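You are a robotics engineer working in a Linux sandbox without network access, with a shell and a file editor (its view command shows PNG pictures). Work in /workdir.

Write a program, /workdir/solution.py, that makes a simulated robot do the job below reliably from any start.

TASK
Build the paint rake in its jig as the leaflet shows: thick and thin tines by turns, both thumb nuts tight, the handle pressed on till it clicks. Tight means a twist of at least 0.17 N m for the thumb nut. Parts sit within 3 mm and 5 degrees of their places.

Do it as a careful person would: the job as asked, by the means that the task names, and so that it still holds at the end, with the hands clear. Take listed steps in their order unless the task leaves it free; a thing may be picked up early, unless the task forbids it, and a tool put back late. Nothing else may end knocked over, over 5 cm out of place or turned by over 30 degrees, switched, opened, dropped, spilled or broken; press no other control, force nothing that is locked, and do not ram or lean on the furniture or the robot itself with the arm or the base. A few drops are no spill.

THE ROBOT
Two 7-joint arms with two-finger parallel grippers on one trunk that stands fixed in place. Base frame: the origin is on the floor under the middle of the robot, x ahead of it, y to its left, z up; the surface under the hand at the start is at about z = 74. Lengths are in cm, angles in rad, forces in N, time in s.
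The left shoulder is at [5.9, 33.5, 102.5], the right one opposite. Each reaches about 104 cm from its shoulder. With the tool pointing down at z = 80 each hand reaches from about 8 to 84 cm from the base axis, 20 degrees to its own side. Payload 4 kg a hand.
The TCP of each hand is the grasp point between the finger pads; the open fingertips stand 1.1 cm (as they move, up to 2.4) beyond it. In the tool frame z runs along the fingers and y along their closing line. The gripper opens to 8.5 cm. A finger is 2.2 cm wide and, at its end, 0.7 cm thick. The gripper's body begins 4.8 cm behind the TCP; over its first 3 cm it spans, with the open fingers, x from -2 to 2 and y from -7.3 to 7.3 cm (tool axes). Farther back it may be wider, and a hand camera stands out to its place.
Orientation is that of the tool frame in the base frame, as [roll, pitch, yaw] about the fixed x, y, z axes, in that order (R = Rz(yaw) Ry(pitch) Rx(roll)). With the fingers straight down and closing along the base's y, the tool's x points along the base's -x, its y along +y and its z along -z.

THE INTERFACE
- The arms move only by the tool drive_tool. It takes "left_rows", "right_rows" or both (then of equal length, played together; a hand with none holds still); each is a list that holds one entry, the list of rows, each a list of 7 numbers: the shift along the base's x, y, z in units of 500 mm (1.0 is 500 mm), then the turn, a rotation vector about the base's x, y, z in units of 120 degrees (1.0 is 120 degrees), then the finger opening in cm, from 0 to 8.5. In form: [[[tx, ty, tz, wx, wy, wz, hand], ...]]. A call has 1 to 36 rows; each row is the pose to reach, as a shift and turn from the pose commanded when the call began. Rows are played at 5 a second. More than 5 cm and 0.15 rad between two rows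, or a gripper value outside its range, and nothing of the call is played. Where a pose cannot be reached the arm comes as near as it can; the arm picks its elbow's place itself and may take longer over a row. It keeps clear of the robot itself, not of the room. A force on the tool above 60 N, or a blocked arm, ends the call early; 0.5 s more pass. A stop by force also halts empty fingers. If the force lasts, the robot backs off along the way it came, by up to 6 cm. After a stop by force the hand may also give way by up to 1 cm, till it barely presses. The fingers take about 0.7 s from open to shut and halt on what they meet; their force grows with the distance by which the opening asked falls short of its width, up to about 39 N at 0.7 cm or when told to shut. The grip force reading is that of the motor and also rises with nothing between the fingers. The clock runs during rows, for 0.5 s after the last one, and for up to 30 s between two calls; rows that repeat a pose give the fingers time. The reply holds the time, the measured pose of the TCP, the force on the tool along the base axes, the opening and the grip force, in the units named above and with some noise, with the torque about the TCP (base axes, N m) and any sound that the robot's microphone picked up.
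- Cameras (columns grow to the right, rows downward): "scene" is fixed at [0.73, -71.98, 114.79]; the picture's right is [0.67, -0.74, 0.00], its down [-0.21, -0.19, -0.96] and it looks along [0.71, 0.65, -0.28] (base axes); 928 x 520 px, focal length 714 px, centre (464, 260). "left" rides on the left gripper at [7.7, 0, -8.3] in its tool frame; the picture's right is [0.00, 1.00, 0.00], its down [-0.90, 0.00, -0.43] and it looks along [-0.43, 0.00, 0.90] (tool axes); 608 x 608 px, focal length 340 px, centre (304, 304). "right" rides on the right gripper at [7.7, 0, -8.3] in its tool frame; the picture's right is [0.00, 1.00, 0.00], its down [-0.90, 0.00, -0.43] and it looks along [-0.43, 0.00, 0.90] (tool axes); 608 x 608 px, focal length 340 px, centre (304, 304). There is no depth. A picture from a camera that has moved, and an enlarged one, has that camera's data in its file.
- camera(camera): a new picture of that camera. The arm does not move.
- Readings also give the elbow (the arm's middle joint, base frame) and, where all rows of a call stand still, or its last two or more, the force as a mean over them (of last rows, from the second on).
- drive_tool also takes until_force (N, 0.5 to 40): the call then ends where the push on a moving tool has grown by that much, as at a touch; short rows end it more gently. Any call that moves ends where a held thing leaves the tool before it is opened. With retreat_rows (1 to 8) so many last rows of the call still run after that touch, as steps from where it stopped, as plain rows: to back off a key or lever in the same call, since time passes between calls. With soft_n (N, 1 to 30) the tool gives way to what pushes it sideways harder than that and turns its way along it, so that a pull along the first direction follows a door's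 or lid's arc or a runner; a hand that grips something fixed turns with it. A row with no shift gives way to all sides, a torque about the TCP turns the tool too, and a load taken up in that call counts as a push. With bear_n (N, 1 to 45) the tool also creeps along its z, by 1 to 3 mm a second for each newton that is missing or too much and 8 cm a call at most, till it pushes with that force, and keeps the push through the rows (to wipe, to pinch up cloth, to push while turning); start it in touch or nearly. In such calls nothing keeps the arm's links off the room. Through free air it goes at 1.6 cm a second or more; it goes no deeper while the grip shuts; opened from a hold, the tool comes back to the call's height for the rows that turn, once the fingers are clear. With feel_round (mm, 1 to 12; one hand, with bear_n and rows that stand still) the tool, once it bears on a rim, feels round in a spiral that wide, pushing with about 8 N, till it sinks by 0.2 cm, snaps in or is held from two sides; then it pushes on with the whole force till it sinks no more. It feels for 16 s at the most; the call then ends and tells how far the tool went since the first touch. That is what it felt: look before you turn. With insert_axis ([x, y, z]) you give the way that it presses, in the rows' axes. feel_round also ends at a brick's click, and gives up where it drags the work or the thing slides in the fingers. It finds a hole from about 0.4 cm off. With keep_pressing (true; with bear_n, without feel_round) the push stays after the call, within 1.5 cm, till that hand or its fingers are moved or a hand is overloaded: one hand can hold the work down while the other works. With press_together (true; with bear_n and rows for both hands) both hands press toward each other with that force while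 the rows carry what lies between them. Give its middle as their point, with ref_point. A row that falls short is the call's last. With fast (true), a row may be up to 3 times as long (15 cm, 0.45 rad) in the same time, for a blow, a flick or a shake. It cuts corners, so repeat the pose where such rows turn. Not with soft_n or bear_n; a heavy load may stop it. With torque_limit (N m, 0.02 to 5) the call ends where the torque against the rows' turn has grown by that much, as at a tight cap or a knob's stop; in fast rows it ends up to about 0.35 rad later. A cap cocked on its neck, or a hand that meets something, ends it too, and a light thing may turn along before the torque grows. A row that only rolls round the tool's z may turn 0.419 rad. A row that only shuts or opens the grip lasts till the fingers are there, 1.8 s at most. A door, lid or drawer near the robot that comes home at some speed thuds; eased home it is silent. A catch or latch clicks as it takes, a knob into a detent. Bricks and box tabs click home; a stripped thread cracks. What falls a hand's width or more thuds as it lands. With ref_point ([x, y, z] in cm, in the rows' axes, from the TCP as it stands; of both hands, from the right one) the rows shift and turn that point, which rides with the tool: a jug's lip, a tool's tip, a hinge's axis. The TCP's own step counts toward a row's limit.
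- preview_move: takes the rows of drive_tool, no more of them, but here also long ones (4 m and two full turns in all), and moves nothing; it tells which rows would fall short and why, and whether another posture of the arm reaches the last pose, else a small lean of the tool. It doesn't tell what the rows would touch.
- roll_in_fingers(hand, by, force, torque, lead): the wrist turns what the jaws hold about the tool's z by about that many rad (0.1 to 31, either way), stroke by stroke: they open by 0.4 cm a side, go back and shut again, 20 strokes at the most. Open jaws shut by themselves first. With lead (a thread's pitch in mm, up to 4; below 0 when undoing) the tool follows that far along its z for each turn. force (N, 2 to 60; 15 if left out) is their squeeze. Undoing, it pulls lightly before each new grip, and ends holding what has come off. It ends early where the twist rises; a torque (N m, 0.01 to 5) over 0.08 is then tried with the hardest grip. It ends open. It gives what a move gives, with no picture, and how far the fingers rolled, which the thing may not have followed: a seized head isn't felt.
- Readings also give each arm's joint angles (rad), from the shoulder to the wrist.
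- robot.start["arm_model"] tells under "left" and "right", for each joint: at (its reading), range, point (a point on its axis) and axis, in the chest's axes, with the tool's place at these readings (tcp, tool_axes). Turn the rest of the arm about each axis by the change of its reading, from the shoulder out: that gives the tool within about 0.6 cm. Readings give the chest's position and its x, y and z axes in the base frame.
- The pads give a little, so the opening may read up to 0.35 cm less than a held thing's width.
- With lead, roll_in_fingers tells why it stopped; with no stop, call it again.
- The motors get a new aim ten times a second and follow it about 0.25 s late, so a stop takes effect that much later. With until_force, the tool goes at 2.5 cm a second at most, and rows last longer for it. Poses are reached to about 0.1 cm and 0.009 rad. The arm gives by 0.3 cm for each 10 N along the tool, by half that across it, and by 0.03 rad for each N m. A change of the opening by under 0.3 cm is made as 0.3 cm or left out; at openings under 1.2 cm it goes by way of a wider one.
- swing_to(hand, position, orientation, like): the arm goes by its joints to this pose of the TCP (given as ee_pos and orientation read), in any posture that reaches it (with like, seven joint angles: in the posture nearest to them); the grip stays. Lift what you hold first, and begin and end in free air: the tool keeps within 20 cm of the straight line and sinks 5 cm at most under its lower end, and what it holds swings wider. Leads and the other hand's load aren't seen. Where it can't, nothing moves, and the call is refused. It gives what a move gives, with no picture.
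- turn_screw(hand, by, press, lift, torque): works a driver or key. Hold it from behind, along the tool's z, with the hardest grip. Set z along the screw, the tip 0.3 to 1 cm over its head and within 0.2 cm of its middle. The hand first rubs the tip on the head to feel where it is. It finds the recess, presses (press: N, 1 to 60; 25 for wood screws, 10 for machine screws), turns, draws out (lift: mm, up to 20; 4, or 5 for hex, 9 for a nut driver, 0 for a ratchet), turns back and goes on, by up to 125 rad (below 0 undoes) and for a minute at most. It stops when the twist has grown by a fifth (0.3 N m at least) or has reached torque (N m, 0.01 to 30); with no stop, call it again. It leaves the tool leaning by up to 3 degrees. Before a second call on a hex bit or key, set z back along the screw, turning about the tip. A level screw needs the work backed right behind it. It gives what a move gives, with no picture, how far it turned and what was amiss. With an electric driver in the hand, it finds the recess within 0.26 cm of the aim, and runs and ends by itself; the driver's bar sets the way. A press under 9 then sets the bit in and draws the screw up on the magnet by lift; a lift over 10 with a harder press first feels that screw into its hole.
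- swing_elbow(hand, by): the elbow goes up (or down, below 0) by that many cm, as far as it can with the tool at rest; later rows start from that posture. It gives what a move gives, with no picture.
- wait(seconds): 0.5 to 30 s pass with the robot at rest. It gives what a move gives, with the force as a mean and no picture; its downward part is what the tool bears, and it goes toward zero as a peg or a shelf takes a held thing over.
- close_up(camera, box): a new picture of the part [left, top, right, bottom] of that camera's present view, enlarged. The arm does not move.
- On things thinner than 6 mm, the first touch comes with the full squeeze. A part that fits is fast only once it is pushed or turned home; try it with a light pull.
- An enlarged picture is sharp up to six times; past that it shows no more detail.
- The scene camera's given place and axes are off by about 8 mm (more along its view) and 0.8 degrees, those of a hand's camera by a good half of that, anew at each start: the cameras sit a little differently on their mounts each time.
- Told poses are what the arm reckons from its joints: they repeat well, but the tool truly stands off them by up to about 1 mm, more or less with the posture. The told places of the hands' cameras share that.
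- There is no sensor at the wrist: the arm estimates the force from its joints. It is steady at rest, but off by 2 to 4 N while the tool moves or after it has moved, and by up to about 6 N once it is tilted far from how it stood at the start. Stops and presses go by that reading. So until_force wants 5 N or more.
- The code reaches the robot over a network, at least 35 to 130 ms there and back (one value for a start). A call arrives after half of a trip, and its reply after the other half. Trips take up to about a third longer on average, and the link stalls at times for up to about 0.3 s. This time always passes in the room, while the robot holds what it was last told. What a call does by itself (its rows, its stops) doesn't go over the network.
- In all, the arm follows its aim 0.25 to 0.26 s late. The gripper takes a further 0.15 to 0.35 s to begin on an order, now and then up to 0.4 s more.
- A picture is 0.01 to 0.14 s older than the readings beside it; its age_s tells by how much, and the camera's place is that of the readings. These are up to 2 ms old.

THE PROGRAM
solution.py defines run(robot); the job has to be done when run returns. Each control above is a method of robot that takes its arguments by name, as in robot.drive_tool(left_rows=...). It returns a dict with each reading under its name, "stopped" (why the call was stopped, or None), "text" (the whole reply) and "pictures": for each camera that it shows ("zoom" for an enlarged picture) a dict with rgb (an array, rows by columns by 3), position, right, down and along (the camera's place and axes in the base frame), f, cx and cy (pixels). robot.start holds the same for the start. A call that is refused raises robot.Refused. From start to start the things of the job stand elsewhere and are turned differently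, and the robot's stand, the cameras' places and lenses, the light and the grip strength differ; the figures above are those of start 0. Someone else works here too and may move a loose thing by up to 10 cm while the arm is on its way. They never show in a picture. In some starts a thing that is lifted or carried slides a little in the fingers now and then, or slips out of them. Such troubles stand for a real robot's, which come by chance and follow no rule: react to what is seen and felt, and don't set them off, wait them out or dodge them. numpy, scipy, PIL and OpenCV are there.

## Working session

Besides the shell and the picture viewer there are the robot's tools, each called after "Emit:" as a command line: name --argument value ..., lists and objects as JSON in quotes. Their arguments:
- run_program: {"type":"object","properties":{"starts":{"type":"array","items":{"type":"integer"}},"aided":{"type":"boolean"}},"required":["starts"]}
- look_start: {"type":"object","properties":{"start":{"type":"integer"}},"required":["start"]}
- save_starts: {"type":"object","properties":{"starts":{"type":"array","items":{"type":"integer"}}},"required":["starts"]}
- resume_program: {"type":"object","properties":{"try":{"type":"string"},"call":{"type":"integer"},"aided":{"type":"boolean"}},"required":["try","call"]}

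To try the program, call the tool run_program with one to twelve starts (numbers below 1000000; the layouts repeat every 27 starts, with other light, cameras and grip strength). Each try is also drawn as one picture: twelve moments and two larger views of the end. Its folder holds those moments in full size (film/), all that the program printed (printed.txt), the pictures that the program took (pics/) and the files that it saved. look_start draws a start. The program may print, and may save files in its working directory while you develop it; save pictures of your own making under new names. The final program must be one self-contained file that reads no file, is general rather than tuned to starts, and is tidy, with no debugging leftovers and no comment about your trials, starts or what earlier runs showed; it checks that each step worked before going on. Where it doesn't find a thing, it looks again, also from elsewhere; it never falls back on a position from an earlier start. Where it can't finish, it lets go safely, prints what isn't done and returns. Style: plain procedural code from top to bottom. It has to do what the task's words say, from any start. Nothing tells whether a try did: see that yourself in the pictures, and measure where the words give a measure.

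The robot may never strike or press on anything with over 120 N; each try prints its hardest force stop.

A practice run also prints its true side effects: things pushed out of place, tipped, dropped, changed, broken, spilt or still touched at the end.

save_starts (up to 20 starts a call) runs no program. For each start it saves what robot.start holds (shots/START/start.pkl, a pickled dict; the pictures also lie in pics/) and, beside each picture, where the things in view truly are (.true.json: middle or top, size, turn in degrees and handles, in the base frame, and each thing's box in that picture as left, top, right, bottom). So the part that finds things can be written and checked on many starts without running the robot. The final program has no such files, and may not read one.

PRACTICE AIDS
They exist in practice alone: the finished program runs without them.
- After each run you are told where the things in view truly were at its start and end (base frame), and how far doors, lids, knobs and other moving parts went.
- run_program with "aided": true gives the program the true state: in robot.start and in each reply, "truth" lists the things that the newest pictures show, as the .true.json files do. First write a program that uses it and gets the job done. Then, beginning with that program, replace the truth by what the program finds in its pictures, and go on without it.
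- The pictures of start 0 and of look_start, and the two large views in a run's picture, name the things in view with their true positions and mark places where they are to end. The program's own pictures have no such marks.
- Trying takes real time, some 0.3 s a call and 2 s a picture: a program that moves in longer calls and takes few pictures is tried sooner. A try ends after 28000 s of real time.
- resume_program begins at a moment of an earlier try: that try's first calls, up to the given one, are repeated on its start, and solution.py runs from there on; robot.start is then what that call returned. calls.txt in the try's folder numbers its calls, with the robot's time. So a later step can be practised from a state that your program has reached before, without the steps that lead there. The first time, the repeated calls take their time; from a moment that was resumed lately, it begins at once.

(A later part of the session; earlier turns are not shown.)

```bash
cd /workdir; ls src dev; wc -l src/*.py; cat dev/build.sh
```

```text
dev:
24_search_old.txt
build.sh
c1.py
c2.py
cal1.py
cal2.py
col.py
d1.py
d2.py
d3.py
devtools.py
f1.py
f10.py
f11.py
f12.py
f2.py
f3.py
f4.py
f5.py
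f6.py
f7.py
f8.py
f9.py
g1.py
g2.py
g3.py
geo.py
j1.py
lib.py
list.py
list.txt
list2.py
m.png
mont.py
notes.py
o1.txt
o2.txt
r0.png
r1.png
r1.py
r2.png
r2.py
r3.py
r4.py
s1.py
s2.py
scene33.pkl
scene35.pkl
scene37.pkl
scene38.pkl
t1.py
x0.py
x1.py
x2.py

src:
00_head.py
10_motion.py
20_camera.py
22_shapes.py
23_fit.py
24_search.py
30_clear.py
35_survey.py
40_pick.py
50_seat.py
55_fasten.py
60_jig.py
70_job.py
   11 src/00_head.py
  212 src/10_motion.py
  207 src/20_camera.py
  112 src/22_shapes.py
  110 src/23_fit.py
  196 src/24_search.py
  108 src/30_clear.py
  115 src/35_survey.py
  234 src/40_pick.py
  109 src/50_seat.py
   92 src/55_fasten.py
  113 src/60_jig.py
  112 src/70_job.py
 1731 total
#!/bin/bash
# build.sh [run.py]: dev build ; build.sh final: strips #D lines
cd /workdir
if [ "$1" = final ]; then cat src/*.py | grep -v '#D$' > solution.py; else cat src/*.py dev/devtools.py $1 > solution.py; fi
python3 -m py_compile solution.py
```

```bash
cd /workdir; cat src/00_head.py src/10_motion.py src/20_camera.py
```

```text
"""Build the paint rake in its jig: spine, thick tines, thin tines, clamp bar, thumb nuts, handle."""

from itertools import product

import cv2
import numpy as np
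from scipy import ndimage
from scipy.optimize import least_squares
from scipy.spatial.transform import Rotation


# ---------------------------------------------------------------- small helpers

UP = np.array([0.0, 0.0, 1.0])
HANDS = ("left", "right")
SIDE = {"left": 1, "right": -1}
OTHER = {"left": "right", "right": "left"}


class Trouble(Exception):
    """A step could not be finished."""


class Mishap(Exception):
    """One go at a step failed; the step is begun again."""


def unit(v):
    v = np.asarray(v, float)
    return v / np.linalg.norm(v, axis=-1, keepdims=True)


def flat(v):
    return np.array([v[0], v[1], 0.0])


def at_height(p, z):
    return np.array([p[0], p[1], z])


def heading(angle):
    return np.array([np.cos(angle), np.sin(angle), 0.0])


def bearing(v):
    return np.arctan2(v[1], v[0])


def wrap(angle):
    return (angle + np.pi) % (2 * np.pi) - np.pi


def turn(vector):
    return Rotation.from_rotvec(vector).as_matrix()


def turn_between(r_from, r_to):
    return Rotation.from_matrix(r_to @ r_from.T).as_rotvec()


def swing(a, b):
    """The shortest turn that takes the unit vector a to b, as a rotation vector."""
    axis = np.cross(a, b)
    size = np.linalg.norm(axis)
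    return axis / size * np.arctan2(size, np.dot(a, b)) if size > 1e-9 else np.zeros(3)


def frame(x, z):
    """Right-handed axes with the given z and with x as near to the given one as may be."""
    z = unit(z)
    y = unit(np.cross(z, x))
    return np.column_stack([np.cross(y, z), y, z])


def pointing(yaw, z=-UP):
    """Tool axes: straight down with the camera's side toward yaw, then leant to point along z."""
    return turn(swing(-UP, unit(z))) @ frame(heading(yaw), -UP)


def leaning(toward, angle):
    """The direction that leans from straight down toward a bearing."""
    return heading(toward) * np.sin(angle) - UP * np.cos(angle)


# ---------------------------------------------------------------- the arms

WRIST_LENGTH = 31.0     # from the TCP back to the wrist's middle
ARM_REACH = 72.0        # from the shoulder to the wrist, with a margin
TWIST_LIMIT = 2.85      # of the last joint, with a margin

robot = None
now = {}                # the newest readings
asked = {}              # the opening that each hand was last told
shoulder = {}
things = []             # all that is known on the table
mounted = {}            # the parts that are in the jig, by kind and place along it
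held = {}               # for a hand that holds something: the thing, and its place and axes in the tool frame


def take_readings(readings):
    now.update({name: value for name, value in readings.items() if name != "pictures"})
    for hand, (thing, grip_p, grip_r) in held.items():
        p, r = tool(hand)
        thing.update(p=p + r @ grip_p, r=r @ grip_r)


def call(control, **arguments):
    try:
        reply = getattr(robot, control)(**arguments)
    except robot.Refused as refusal:
        raise Mishap("a call was refused: %s" % refusal)
    take_readings(reply)
    if control!='camera' and control!='close_up': trace(control,arguments,reply) #D
    for hand in list(held):
        if "left the tool" in (reply["stopped"] or "") or opening(hand) < 0.2:
            raise Mishap("the %s slipped out of the fingers" % held.pop(hand)[0]["kind"])
    return reply


def tool(hand):
    return np.array(now[hand + "_ee_pos"], float), Rotation.from_euler("xyz", now[hand + "_orientation"]).as_matrix()


def opening(hand):
    return now[hand + "_opening"]


def force(hand):
    return np.array(now[hand + "_ft_force"], float)


def fingertips(gap):
    """How far the fingertips stand beyond the TCP at this opening."""
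    return np.interp(gap, [0, 1.2, 2.5, 4, 6, 7.5, 8.5], [2.4, 2.39, 2.33, 2.17, 1.83, 1.43, 1.1])


def stretch(hand, p, r):
    return np.linalg.norm(p - WRIST_LENGTH * r[:, 2] - shoulder[hand])


def twist(hand, p, r):
    """The tool's roll, counted from the posture in which the last joint is at mid-range."""
    arm = p - WRIST_LENGTH * r[:, 2] - shoulder[hand]
    across = np.cross(UP, arm)
    neutral = frame(np.cross(r[:, 2], across), r[:, 2])
    return np.arctan2(-r[:, 0] @ neutral[:, 1], r[:, 0] @ neutral[:, 0])


def reachable(hand, p, r):
    return stretch(hand, p, r) < ARM_REACH and abs(twist(hand, p, r)) < TWIST_LIMIT


def row(shift, rotation, gap):
    return [*(np.asarray(shift) / 50), *(np.asarray(rotation) / np.radians(120)), float(gap)]


def drive(hand, shift=(0, 0, 0), rotation=(0, 0, 0), step=3.0, rest=0, **options):
    """One straight move from the pose last commanded, in rows of at most step cm."""
    shift, rotation = np.array(shift, float), np.array(rotation, float)
    n = min(int(max(np.linalg.norm(shift) / step, np.linalg.norm(rotation) / 0.12)) + 1, 36 - rest)
    rows = [row(shift * k, rotation * k, asked[hand]) for k in np.minimum(np.arange(1, n + rest + 1) / n, 1)]
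    return call("drive_tool", **{hand + "_rows": [rows]}, **options)


def set_fingers(hand, gap):
    asked[hand] = gap
    drive(hand)
    for _ in range(4):
        before = opening(hand)
        if abs(before - gap) < 0.2:
            break
        drive(hand)
        if abs(opening(hand) - before) < 0.05:
            break
    return opening(hand)


def path_between(hand, p0, r0, p, r, step):
    """Poses on a straight line to (p, r), rolling the way that keeps the last joint in range."""
    start = twist(hand, p0, r0)
    if np.allclose(r0, tool(hand)[1], atol=0.05):
        joint = -SIDE[hand] * now[hand + "_joint angles"][6]
        start = joint + wrap(start - joint)
    lean = swing(r0[:, 2], r[:, 2])
    roll = -turn_between(turn(lean) @ r0, r) @ r[:, 2]
    if np.linalg.norm(lean) > 0.05 or abs(roll) > 0.3:
        angle = start
        for k in np.linspace(0, 1, 21)[1:]:
            rk = turn(lean * k) @ r0 @ turn(-UP * roll * k)
            angle += wrap(twist(hand, p0 + (p - p0) * k, rk) - angle)
        roll -= 2 * np.pi * np.round(angle / (2 * np.pi))
    n = int(max(np.linalg.norm(p - p0) / step, (np.linalg.norm(lean) + abs(roll)) / 0.14)) + 1
    return [(p0 + (p - p0) * k, turn(lean * k) @ r0 @ turn(-UP * roll * k)) for k in np.arange(1, n + 1) / n]


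def go(hand, p, r=None, gap=None, step=4.0):
    """Move the tool straight to a pose; tells whether it got there."""
    p = np.asarray(p, float)
    r = tool(hand)[1] if r is None else r
    if gap is not None:
        asked[hand] = gap
    poses = [tool(hand)] + path_between(hand, *tool(hand), p, r, step)
    for first in range(0, len(poses) - 1, 20):
        p0, r0 = poses[first]
        rows = [row(pk - p0, turn_between(r0, rk), asked[hand]) for pk, rk in poses[first + 1:first + 21]]
        if call("drive_tool", **{hand + "_rows": [rows]})["stopped"]:
            return False
    p1, r1 = tool(hand)
    return np.linalg.norm(p1 - p) < 0.6 and np.linalg.norm(turn_between(r1, r)) < 0.05


def settle(hand, p, r, points=((0, 0, 0),), within=0.05, tries=8):
    """Nudge the tool till the given points of its frame are where the pose (p, r) has them."""
    points = np.array(points, float)
    for k in range(tries + 1):
        p1, r1 = tool(hand)
        miss = np.linalg.norm(((p1 - p) + points @ (r1 - r).T) * [1, 1, 0.4], axis=1).max()
        if miss < within * (1 + 0.08 * k) or k == tries:
            return miss
        rotation = turn_between(r1, r)
        middle = points.mean(axis=0)
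        gain = 1.0 if miss > 0.2 else 0.7
        drive(hand, gain * (p + r @ middle - p1 - turn(rotation) @ r1 @ middle), gain * rotation)


# ---------------------------------------------------------------- the hand cameras

CAMERA_PLACE = np.array([7.7, 0.0, -8.3])       # in the tool frame
PICTURE = 608
mount = {hand: np.zeros(6) for hand in HANDS}   # shift and turn of each camera from where it is said to be
told_mount = {}                                 # each camera's told place and axes on the tool, and the told places' bias
table = {"z": 74.0}
table_tint = {}                                 # the table's colour as each camera sees it


def gripper_boxes(gap):
    """The gripper's shape in the tool frame, as rows of [low corner, high corner]."""
    tip, half = fingertips(gap), gap / 2
    finger = [((-1.1, half, tip - 3.8), (1.1, half + 0.75, tip)),
              ((-1.1, half + 0.7, tip - 3.8), (1.1, half + 1.5, tip - 0.9)),
              ((-1.4, half, tip - 6.5), (1.4, half + 3.1, tip - 3.3)),
              ((-2.0, half + 0.3, -9.0), (2.0, 6.4 + gap / 9, tip - 5.6))]
    mirrored = [((lo[0], -hi[1], lo[2]), (hi[0], -lo[1], hi[2])) for lo, hi in finger]
    body = [((-2.0, -4.5, -9.0), (2.0, 4.5, -4.8)), ((-3.8, -4.5, -15.0), (3.8, 4.5, -7.0))]
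    return np.array(finger + mirrored + body)


def aim_view(view, offset):
    """Set a view's place and axes from the told ones and the camera's offset on its mount."""
    view["at"] = view["told_at"] + view["told_axes"] @ offset[:3]
    view["axes"] = view["told_axes"] @ turn(offset[3:])
    return view


def as_view(hand, shot):
    """A picture with its camera's pose. That pose is newer than the arm's last readings, so it replaces them."""
    view = {"hand": hand, "rgb": shot["rgb"], "f": shot["f"], "middle": np.array([shot["cx"], shot["cy"]]) - 0.5,
            "told_at": np.array(shot["position"], float), "blurred": {},
            "told_axes": Rotation.from_matrix(np.column_stack([shot["right"], shot["down"], shot["along"]])).as_matrix()}
    if hand in told_mount:
        place, axes, bias = told_mount[hand]
        view["told_at"] -= bias
        r = view["told_axes"] @ axes.T
        take_readings({hand + "_ee_pos": view["told_at"] - r @ place,
                       hand + "_orientation": Rotation.from_matrix(r).as_euler("xyz")})
    view.update(tool=tool(hand), gap=opening(hand), moving=[hand_body(*tool(OTHER[hand]), opening(OTHER[hand]))])
    if hand in held:
        view["moving"].append(dict(held[hand][0]))
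    return aim_view(view, mount[hand])


def tie_to_tool(hand, views):
    """Split the told camera places into a place on the tool and a level bias, and take the bias off."""
    terms = np.vstack([np.hstack([view["tool"][1], np.eye(3)[:, :2]]) for view in views])
    solved = np.linalg.lstsq(terms, np.concatenate([view["told_at"] - view["tool"][0] for view in views]), rcond=None)[0]
    axes = Rotation.from_matrix([view["tool"][1].T @ view["told_axes"] for view in views]).mean().as_matrix()
    told_mount[hand] = solved[:3], axes, flat(solved[3:])
    for view in views:
        view["told_at"] -= flat(solved[3:])
        aim_view(view, mount[hand])


def picture(hand):
    return as_view(hand, call("camera", camera=hand)["pictures"][hand])


def enlarged(hand, points, margin=1.0):
    """A picture of the part of the view that holds these points."""
    p, r = tool(hand)
    place, axes, _ = told_mount[hand]
    view = aim_view({"told_at": p + r @ place, "told_axes": r @ axes, "middle": PICTURE / 2,
                     "f": robot.start["pictures"][hand]["f"]}, mount[hand])
    points = np.atleast_2d(points)
    depth = np.maximum(depth_of(view, points), 3)
    uv = np.clip(project(view, points), 0, PICTURE)
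    half = int(max(np.ptp(uv, axis=0).max() / 2 + margin * view["f"] / depth.min(), PICTURE / 12 + 1))
    if half > 0.42 * PICTURE:
        return picture(hand)
    u, v = np.clip((uv.min(axis=0) + uv.max(axis=0)) / 2, half, PICTURE - half).astype(int).tolist()
    return as_view(hand, call("close_up", camera=hand, box=[u - half, v - half, u + half, v + half])["pictures"]["zoom"])


def depth_of(view, points):
    return (points - view["at"]) @ view["axes"][:, 2]


def project(view, points):
    q = (points - view["at"]) @ view["axes"]
    return q[..., :2] / np.maximum(q[..., 2:], 0.5) * view["f"] + view["middle"]


def rays(view, uv):
    flat_uv = (uv - view["middle"]) / view["f"]
    return unit(np.concatenate([flat_uv, np.ones_like(flat_uv[..., :1])], axis=-1) @ view["axes"].T)


def in_sight(view, points, margin=0.1):
    """Which points lie inside the picture and are not hidden by the gripper."""
    uv = project(view, points)
    seen = (depth_of(view, points) > 3) & (uv > 3).all(axis=-1) & (uv < PICTURE - 4).all(axis=-1)
    p, r = view["tool"]
    eye = (view["at"] - p) @ r
    line = ((points - view["at"]) @ r).astype(np.float32) + 1e-6
    for low, high in gripper_boxes(view["gap"]):
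        a, b = (low - margin - eye) / line, (high + margin - eye) / line
        enter, leave = np.minimum(a, b).max(axis=-1), np.maximum(a, b).min(axis=-1)
        seen &= (enter > leave) | (enter > 1) | (leave < 0)
    return seen


def blurred(view, sigma):
    sigma = round(sigma, 1)
    if sigma not in view["blurred"]:
        view["blurred"][sigma] = cv2.GaussianBlur(view["rgb"].astype(np.float32), (0, 0), sigma)
    return view["blurred"][sigma]


def sample(view, uv, sigma=0.7):
    uv = uv.astype(np.float32)
    return cv2.remap(blurred(view, sigma), uv[..., 0], uv[..., 1], cv2.INTER_LINEAR, borderMode=cv2.BORDER_REPLICATE)


def level_grid(middle, half, step):
    ticks = np.arange(-half, half + 1) * step
    x, y = np.meshgrid(ticks, ticks)
    return np.dstack([x, y, np.zeros_like(x)]) + middle


def viewpoint(hand, target, distance, yaw, z=-UP, slant=0.25):
    """A tool pose that has the target at that distance from the camera, slant rad off the tool's axis."""
    sight = np.array([-np.sin(slant), 0, np.cos(slant)])
    outward = bearing(target - shoulder[hand])
    for lean in np.arange(0, 0.9, 0.05):
        r = turn(swing(-UP, leaning(outward, lean))) @ pointing(yaw, z)
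        p = target - r @ (CAMERA_PLACE + distance * sight)
        if stretch(hand, p, r) < ARM_REACH - 3:
            break
    return p, r


def match_patch(view, template, point, reach, least):
    """Where in the view a level patch round the point looks like the template, or None."""
    step = 0.07
    area = sample(view, project(view, level_grid(point, len(template) // 2 + reach, step)))
    score = cv2.matchTemplate(area, template, cv2.TM_CCOEFF_NORMED)
    v, u = np.unravel_index(score.argmax(), score.shape)
    if score[v, u] < least or min(u, v) == 0 or max(u, v) == 2 * reach:
        return None
    q = score[v - 1:v + 2, u - 1:u + 2].astype(float)
    slope = np.array([q[1, 2] - q[1, 0], q[2, 1] - q[0, 1]]) / 2
    mixed = (q[2, 2] + q[0, 0] - q[0, 2] - q[2, 0]) / 4
    curve = np.array([[q[1, 2] + q[1, 0] - 2 * q[1, 1], mixed], [mixed, q[2, 1] + q[0, 1] - 2 * q[1, 1]]])
    if np.linalg.eigvalsh(curve)[1] > -0.003:
        return None
    shift = np.array([u, v]) - reach - np.linalg.solve(curve, slope)
    return project(view, point + np.append(shift * step, 0))


def landmarks(views, middle):
    """Corners and spots near table height, each with the view that shows it."""
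    grid = level_grid(middle, 300, 0.1)
    marks = []
    for view in views[::2]:
        grey = cv2.GaussianBlur(sample(view, project(view, grid)).mean(axis=2), (0, 0), 1.2)
        mask = cv2.erode(in_sight(view, grid).astype(np.uint8), np.ones((21, 21)))
        corners = cv2.goodFeaturesToTrack(grey, 70, 0.01, 12, mask=mask, blockSize=9)
        for u, v in [] if corners is None else corners[:, 0].astype(int):
            if all(np.linalg.norm(grid[v, u] - point) > 1 for point, _ in marks):
                marks.append((grid[v, u], view))
    return marks


def calibrate(hand, views, middle):
    """Find how the camera sits on its mount from landmarks seen in several views; gives the landmarks."""
    marks = landmarks(views, middle)
    offset = mount[hand].copy()
    for reach, least in ((22, 0.85), (6, 0.93), (3, 0.95)):
        uv, weight = np.zeros((len(marks), len(views), 2)), np.zeros((len(marks), len(views)))
        seen = [in_sight(view, np.array([point for point, _ in marks]), 0.4) for view in views]
        for i, (point, source) in enumerate(marks):
            template = sample(source, project(source, level_grid(point, 11, 0.07)))
            for k, view in enumerate(views):
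                found = match_patch(view, template, point, reach, least) if seen[k][i] else None
                if found is not None:
                    uv[i, k], weight[i, k] = found, 1
        good = weight.sum(axis=1) >= 3
        log('  cal',hand,len(views),'marks',len(marks),'good',good.sum(),'obs',weight[good].sum()) #D
        if good.sum() < 10:
            return None
        uv, weight, marks = uv[good], weight[good], [mark for mark, keep in zip(marks, good) if keep]

        def misses(trial):
            eyes = np.array([aim_view(view, trial)["at"] for view in views])
            lines = np.stack([rays(view, uv[:, k]) for k, view in enumerate(views)], axis=1)
            across = (np.eye(3) - lines[..., :, None] * lines[..., None, :]) * weight[..., None, None]
            points = np.linalg.solve(across.sum(axis=1), (across @ eyes[..., None]).sum(axis=1))[..., 0]
            return np.cross(points[:, None] - eyes, lines), points

        for scale in (0.2, 0.05, 0.03):
            offset = least_squares(lambda trial: misses(trial)[0][weight > 0].ravel(), offset, loss="cauchy",
                                   f_scale=scale, x_scale=[1, 1, 1, 0.02, 0.02, 0.02]).x
            miss, points = misses(offset)
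            miss = np.linalg.norm(miss, axis=2)
            weight = (weight > 0) / (1 + (miss / (3 * scale)) ** 2)
        marks = [(point, source) for point, (_, source) in zip(points, marks)]
    log('  cal',hand,offset[:3],np.degrees(offset[3:]),'miss',np.percentile(miss[weight>0],[50,90]).round(3).tolist(),'z',np.percentile(points[:,2],[10,25,50,75])) #D
    if np.median(miss[weight > 0]) > 0.08:
        return None
    mount[hand] = offset
    return points
```

```bash
cd /workdir; cat src/22_shapes.py src/23_fit.py
```

```text
# ---------------------------------------------------------------- the shapes of the parts
# A shape is a table of edge points (place, tangent, the two faces' normals, smooth or sharp)
# and a list of solids (low corner, high corner, round or square), both in the part's own frame.

def block(low, high):
    low, high, axes = np.array(low, float), np.array(high, float), np.eye(3)
    edges = []
    for i, j, k in ((0, 1, 2), (1, 2, 0), (2, 0, 1)):
        n = int(2.5 * np.sqrt(high[i] - low[i]) + (high[i] - low[i]) / 3) + 1
        for along in low[i] + (np.arange(n) + 0.5) / n * (high[i] - low[i]):
            for a, side_j in ((low[j], -1), (high[j], 1)):
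                for b, side_k in ((low[k], -1), (high[k], 1)):
                    point = along * axes[i] + a * axes[j] + b * axes[k]
                    edges.append([*point, *axes[i], *(side_j * axes[j]), *(side_k * axes[k]), 0])
    return {"edges": np.array(edges), "solids": [(low, high, False)]}


def rim(x, radius, z, first, second, smooth=False):
    """Edge points of a level circle between two faces, whose normals are given as (outward, upward)."""
    edges = []
    for out in map(heading, np.linspace(0, 2 * np.pi, int(18 + 16 * radius), endpoint=False)):
        edges.append([*([x, 0, z] + radius * out), *np.cross(UP, out),
                      *(first[0] * out + first[1] * UP), *(second[0] * out + second[1] * UP), smooth])
    return edges


def hole(x, radius, z, facing):
    return {"edges": np.array(rim(x, radius, z, (0, facing), (0, facing))), "solids": []}


def lathe(x, profile):
    """A turned shape about an upright axis; the profile lists (radius, z) from the bottom up."""
    profile = np.array(profile, float)
    slopes = unit(np.diff(profile, axis=0))
    normals = np.vstack([(0, -1), slopes[:, ::-1] * [1, -1], (0, 1)])
    edges, solids = [], []
    for (radius, z), below, above in zip(profile, normals, normals[1:]):
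        edges += rim(x, radius, z, below, above, smooth=below[0] * above[0] != 0)
    for start, end, slope, normal in zip(profile, profile[1:], slopes, normals[1:]):
        radius, length = min(start[0], end[0]), end[1] - start[1]
        if length < 0.3:
            continue
        solids.append((np.array([x - radius, -radius, start[1]]), np.array([x + radius, radius, end[1]]), True))
        n = int(length / 0.3) + 1
        for radius, z in start + np.outer((np.arange(n) + 0.5) / n, end - start):
            for angle in np.arange(36) * np.pi / 18:
                out, before, after = heading(angle), heading(angle - np.pi / 36), heading(angle + np.pi / 36)
                edges.append([*([x, 0, z] + radius * out), *(slope[0] * out + slope[1] * UP),
                              *(normal[0] * before + normal[1] * UP), *(normal[0] * after + normal[1] * UP), 1])
    return {"edges": np.array(edges), "solids": solids}


def joined(*pieces):
    return {"edges": np.vstack([piece["edges"] for piece in pieces if len(piece["edges"])]),
            "solids": [solid for piece in pieces for solid in piece["solids"]]}


def jig_post(end):
    def piece(low, high):
        return block(*np.sort(np.array([low, high]) * [end, 1, 1], axis=0))

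    def wall(low, high):
        edges = piece(low, high)["edges"]
        return {"edges": edges[edges[:, 2] == POCKET_TOP], "solids": piece(low, high)["solids"]}

    return joined(piece((9.27, -2.18, 1.1), (12.72, 2.18, POCKET_FLOOR)),
                  wall((9.7, 1.55, POCKET_FLOOR), (11.88, 2.2, POCKET_TOP)),
                  wall((9.7, -2.2, POCKET_FLOOR), (11.88, -1.55, POCKET_TOP)),
                  wall((12.08, -2.2, POCKET_FLOOR), (12.72, 2.2, POCKET_TOP)))


def tine(radius):
    return lathe(0, [(0.09, -4.0), (radius, -3.1), (radius, 0), (0.62, 0), (0.62, 0.93), (0.565, 1.0)])


CORNERS = np.array(list(np.ndindex(2, 2, 2)))
POCKET_FLOOR, POCKET_TOP = 5.8, 6.6
STUDS = (-10.2, 10.2)
HOLES = {"thick": (-7.2, -2.4, 2.4, 7.2), "thin": (-4.8, 0.0, 4.8)}
BORE = {"thick": 0.385, "thin": 0.23}
SHAPES = {
    "jig": joined(block((-13.48, -3.96, 0.1), (13.48, 3.96, 1.1)), jig_post(1), jig_post(-1)),
    "spine": joined(block((-11.78, -1.29, 0), (11.78, 1.29, 1.4)),
                    *[lathe(x, [(0.28, 1.4), (0.28, 4.4), (0.205, 4.5)]) for x in STUDS],
                    *[hole(x, BORE[kind], z, facing) for kind in HOLES for x in HOLES[kind]
                      for z, facing in ((0, -1), (1.4, 1))]),
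    "thick": tine(0.358),
    "thin": tine(0.204),
    "clamp": joined(block((-11.77, -1.28, 0.02), (11.77, 1.28, 0.99)), lathe(0, [(0.39, 1.0), (0.39, 2.29), (0.28, 2.4)]),
                    *[hole(x, 0.39, z, facing) for x in STUDS for z, facing in ((0, -1), (1.0, 1))]),
    "nut": joined(lathe(0, [(1.158, 0), (1.235, 0.085), (1.235, 1.115), (1.158, 1.2)]), hole(0, 0.333, 0, -1), hole(0, 0.333, 1.2, 1)),
    "handle": joined(lathe(0, [(1.38, 0), (1.38, 1.7), (1.05, 2.65), (1.33, 4.3), (1.33, 7.1), (0.97, 7.8)]),
                     hole(0, 0.55, 0, -1)),
    "board": block((-13, -10, 0), (13, 10, 0.9)),
    "rack": joined(block((-11, -8.5, 0), (11, 8.5, 0.9)), dict(block((-9.4, -5, 0.9), (9.4, 5, 5.1)), edges=[])),
    "leaflet": block((-21.5, 0, 0), (21.5, 8, 28.2)),
}


def part(kind, p, r):
    return {"kind": kind, "p": np.array(p, float), "r": r, "score": 0.0}


def place_of(thing, points):
    """Points of a thing's own frame, in the base frame."""
    return thing["p"] + np.asarray(points, float) @ thing["r"].T


def own(thing, points):
    return (points - thing["p"]) @ thing["r"]


# ---------------------------------------------------------------- fitting a shape to pictures

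FREE = (3, 3, 3, 0.5, 0.5, 0.5)                 # how far a pose may be off: along and about three axes
ON_TABLE = (3, 3, 0.1, 0.003, 0.003, 0.5)


def hidden_by(thing, eye, points):
    """Which points the thing hides from the eye."""
    eye, lines = own(thing, eye), (points - eye) @ thing["r"] + 1e-9
    hidden = np.zeros(len(points), bool)
    for low, high, is_round in SHAPES[thing["kind"]]["solids"]:
        a, b = (low + 0.02 - eye) / lines, (high - 0.02 - eye) / lines
        enter, leave = np.minimum(a, b).max(axis=1), np.maximum(a, b).min(axis=1)
        if is_round:
            offset, run = (eye - (low + high) / 2)[:2], lines[:, :2]
            length = (run ** 2).sum(axis=1)
            nearest = -run @ offset / length
            chord = nearest ** 2 - (offset @ offset - ((high[0] - low[0]) / 2 - 0.02) ** 2) / length
            half = np.sign(chord) * np.sqrt(abs(chord))
            enter, leave = np.maximum(enter, nearest - half), np.minimum(leave, nearest + half)
        hidden |= (enter < leave) & (enter < 1) & (leave > 0)
    return hidden


def visible_edges(thing, view, others):
    """The thing's edge points that the view shows, and their tangents."""
    edges = SHAPES[thing["kind"]]["edges"]
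    sight = own(thing, view["at"]) - edges[:, :3]
    first, second = (sight * edges[:, 6:9]).sum(axis=1) > 0, (sight * edges[:, 9:12]).sum(axis=1) > 0
    edges = edges[np.where(edges[:, 12] > 0, first != second, first | second)]
    points, tangents = place_of(thing, edges[:, :3]), edges[:, 3:6] @ thing["r"].T
    seen = in_sight(view, points, 0.05) & (abs((unit(points - view["at"]) * tangents).sum(axis=1)) < 0.97)
    for other in [thing, *others, *view["moving"]] if seen.any() else []:
        seen &= ~hidden_by(other, view["at"], points)
    return points[seen], tangents[seen]


def edge_profiles(thing, view, others, reach):
    """For each visible edge point: how it moves with the pose, and the picture's edges across it (cm)."""
    points, tangents = visible_edges(thing, view, others)
    if len(points) < 4:
        return None
    normals = unit(np.cross(tangents, points - view["at"]))
    uv = project(view, points)
    along = unit(project(view, points + 0.01 * tangents) - uv)
    across = along[:, ::-1] * [1, -1]
    scale = ((project(view, points + 0.01 * normals) - uv) * across).sum(axis=1) / 0.01
    pixel = 1 / np.median(abs(scale))
    step = max(reach, 4 * pixel) / 12
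    offsets = np.arange(-14, 15) * step
    line = uv[:, None] + (scale[:, None] * offsets)[..., None] * across[:, None]
    sigma = float(np.clip(np.round(1.4 * step / pixel) / 2, 0.7, 2.5))
    colour = sum(sample(view, line + shift * sigma * along[:, None], sigma) for shift in (-2, 0, 2)) / 3
    change = (colour[:, 2:] - colour[:, :-2]) / (colour.mean(axis=1, keepdims=True) + 20)
    grey = change.mean(axis=2, keepdims=True)
    strength = np.sqrt(grey[..., 0] ** 2 + 2 * ((change - grey) ** 2).sum(axis=2)) * max(sigma, 1.2) * pixel / step
    before, here, after = strength[:, :-2], strength[:, 1:-1], strength[:, 2:]
    peak = (here > before) & (here >= after)
    places = offsets[2:-2] + step * np.where(peak, (after - before) / (2 * (2 * here - before - after) + 1e-9), 0)
    rival = ndimage.maximum_filter1d(here, 2 * int(max(4 * pixel / step, 4)) + 1, axis=1)
    return (np.hstack([normals, np.cross(points - thing["p"], normals)]), places,
            peak * here ** 2 / (here ** 2 + 0.05 ** 2 + (0.3 * rival) ** 2), np.full(len(points), 0.012 + 0.4 * pixel))


def best_leap(motion, places, strength, stiffness, axes, reach):
    """Of many trial changes of the pose, the one that brings most edge points near an edge."""
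    extent = (motion ** 2).mean(axis=0).reshape(2, 3).sum(axis=1).repeat(3) * [1, 1, 1, 8, 8, 8]
    spread = np.linalg.inv(stiffness + np.diag(extent) / (0.45 * reach) ** 2)
    nearness = np.zeros((len(motion), 31), np.float32)
    point, peak = np.nonzero(strength * (abs(places) < 1.2 * reach))
    nearness[point, np.round(places[point, peak] / (0.1 * reach)).astype(int) + 15] = strength[point, peak]
    nearness = cv2.GaussianBlur(nearness, (9, 1), 1.5)
    directions = np.kron(np.eye(2), axes).T
    batches = [np.random.default_rng(0).normal(size=(200, 6)) @ np.linalg.cholesky(spread).T]
    batches += [np.outer(np.linspace(-3, 3, 25), d / np.sqrt(d @ np.linalg.solve(spread, d))) for d in directions] * 2
    change = np.zeros(6)
    for batch in batches:
        trials = np.vstack([change, change + batch])
        tick = np.round(trials @ motion.T / (0.1 * reach)).clip(-15, 15).astype(int) + 15
        change = trials[(nearness[np.arange(len(motion)), tick].sum(axis=1) - (trials @ stiffness * trials).sum(axis=1) / 4).argmax()]
    return change


def fit(thing, views, reach, slack=FREE, axes=np.eye(3), others=()):
    """The thing moved so that its edges lie on those in the views, with the share that do as its score.

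    Edges are sought within reach cm; slack says how far the pose may be off along and about the axes."""
    start, thing = thing, dict(thing, score=0.0)
    stiffness = np.kron(np.eye(2), axes) @ np.diag(np.array(slack, float) ** -2) @ np.kron(np.eye(2), axes.T)
    for reach in [r for r in (reach, reach / 2, reach / 4) if r > 0.15] + [0.12, 0.1]:
        found = [f for f in (edge_profiles(thing, view, others, reach) for view in views) if f]
        if not found:
            return dict(start, score=0.0)
        motion, places, strength, noise = (np.concatenate(column) for column in zip(*found))
        so_far = np.concatenate([thing["p"] - start["p"], turn_between(start["r"], thing["r"])])
        change = best_leap(motion, places, strength, stiffness, thing["r"], reach) if reach > 0.15 else np.zeros(6)
        each = np.arange(len(places))
        for width in reach * np.array([0.4, 0.4, 0.3, 0.3, 0.2, 0.2]):
            spread = np.hypot(width, noise)
            appeal = strength / (1 + ((places - (motion @ change)[:, None]) / spread[:, None]) ** 2) ** 2
            best = appeal.argmax(axis=1)
            weight = appeal[each, best] / spread ** 2 / 4
            change = np.linalg.solve(motion.T * weight @ motion + stiffness,
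                                     motion.T * weight @ places[each, best] - stiffness @ so_far)
        thing.update(p=thing["p"] + change[:3], r=turn(change[3:]) @ thing["r"])
    close = abs(places - (motion @ change)[:, None]) < 2 * noise[:, None] + 0.01
    thing.update(score=(strength * close).max(axis=1).sum() / (len(places) + 5), count=len(places))
    return thing
```

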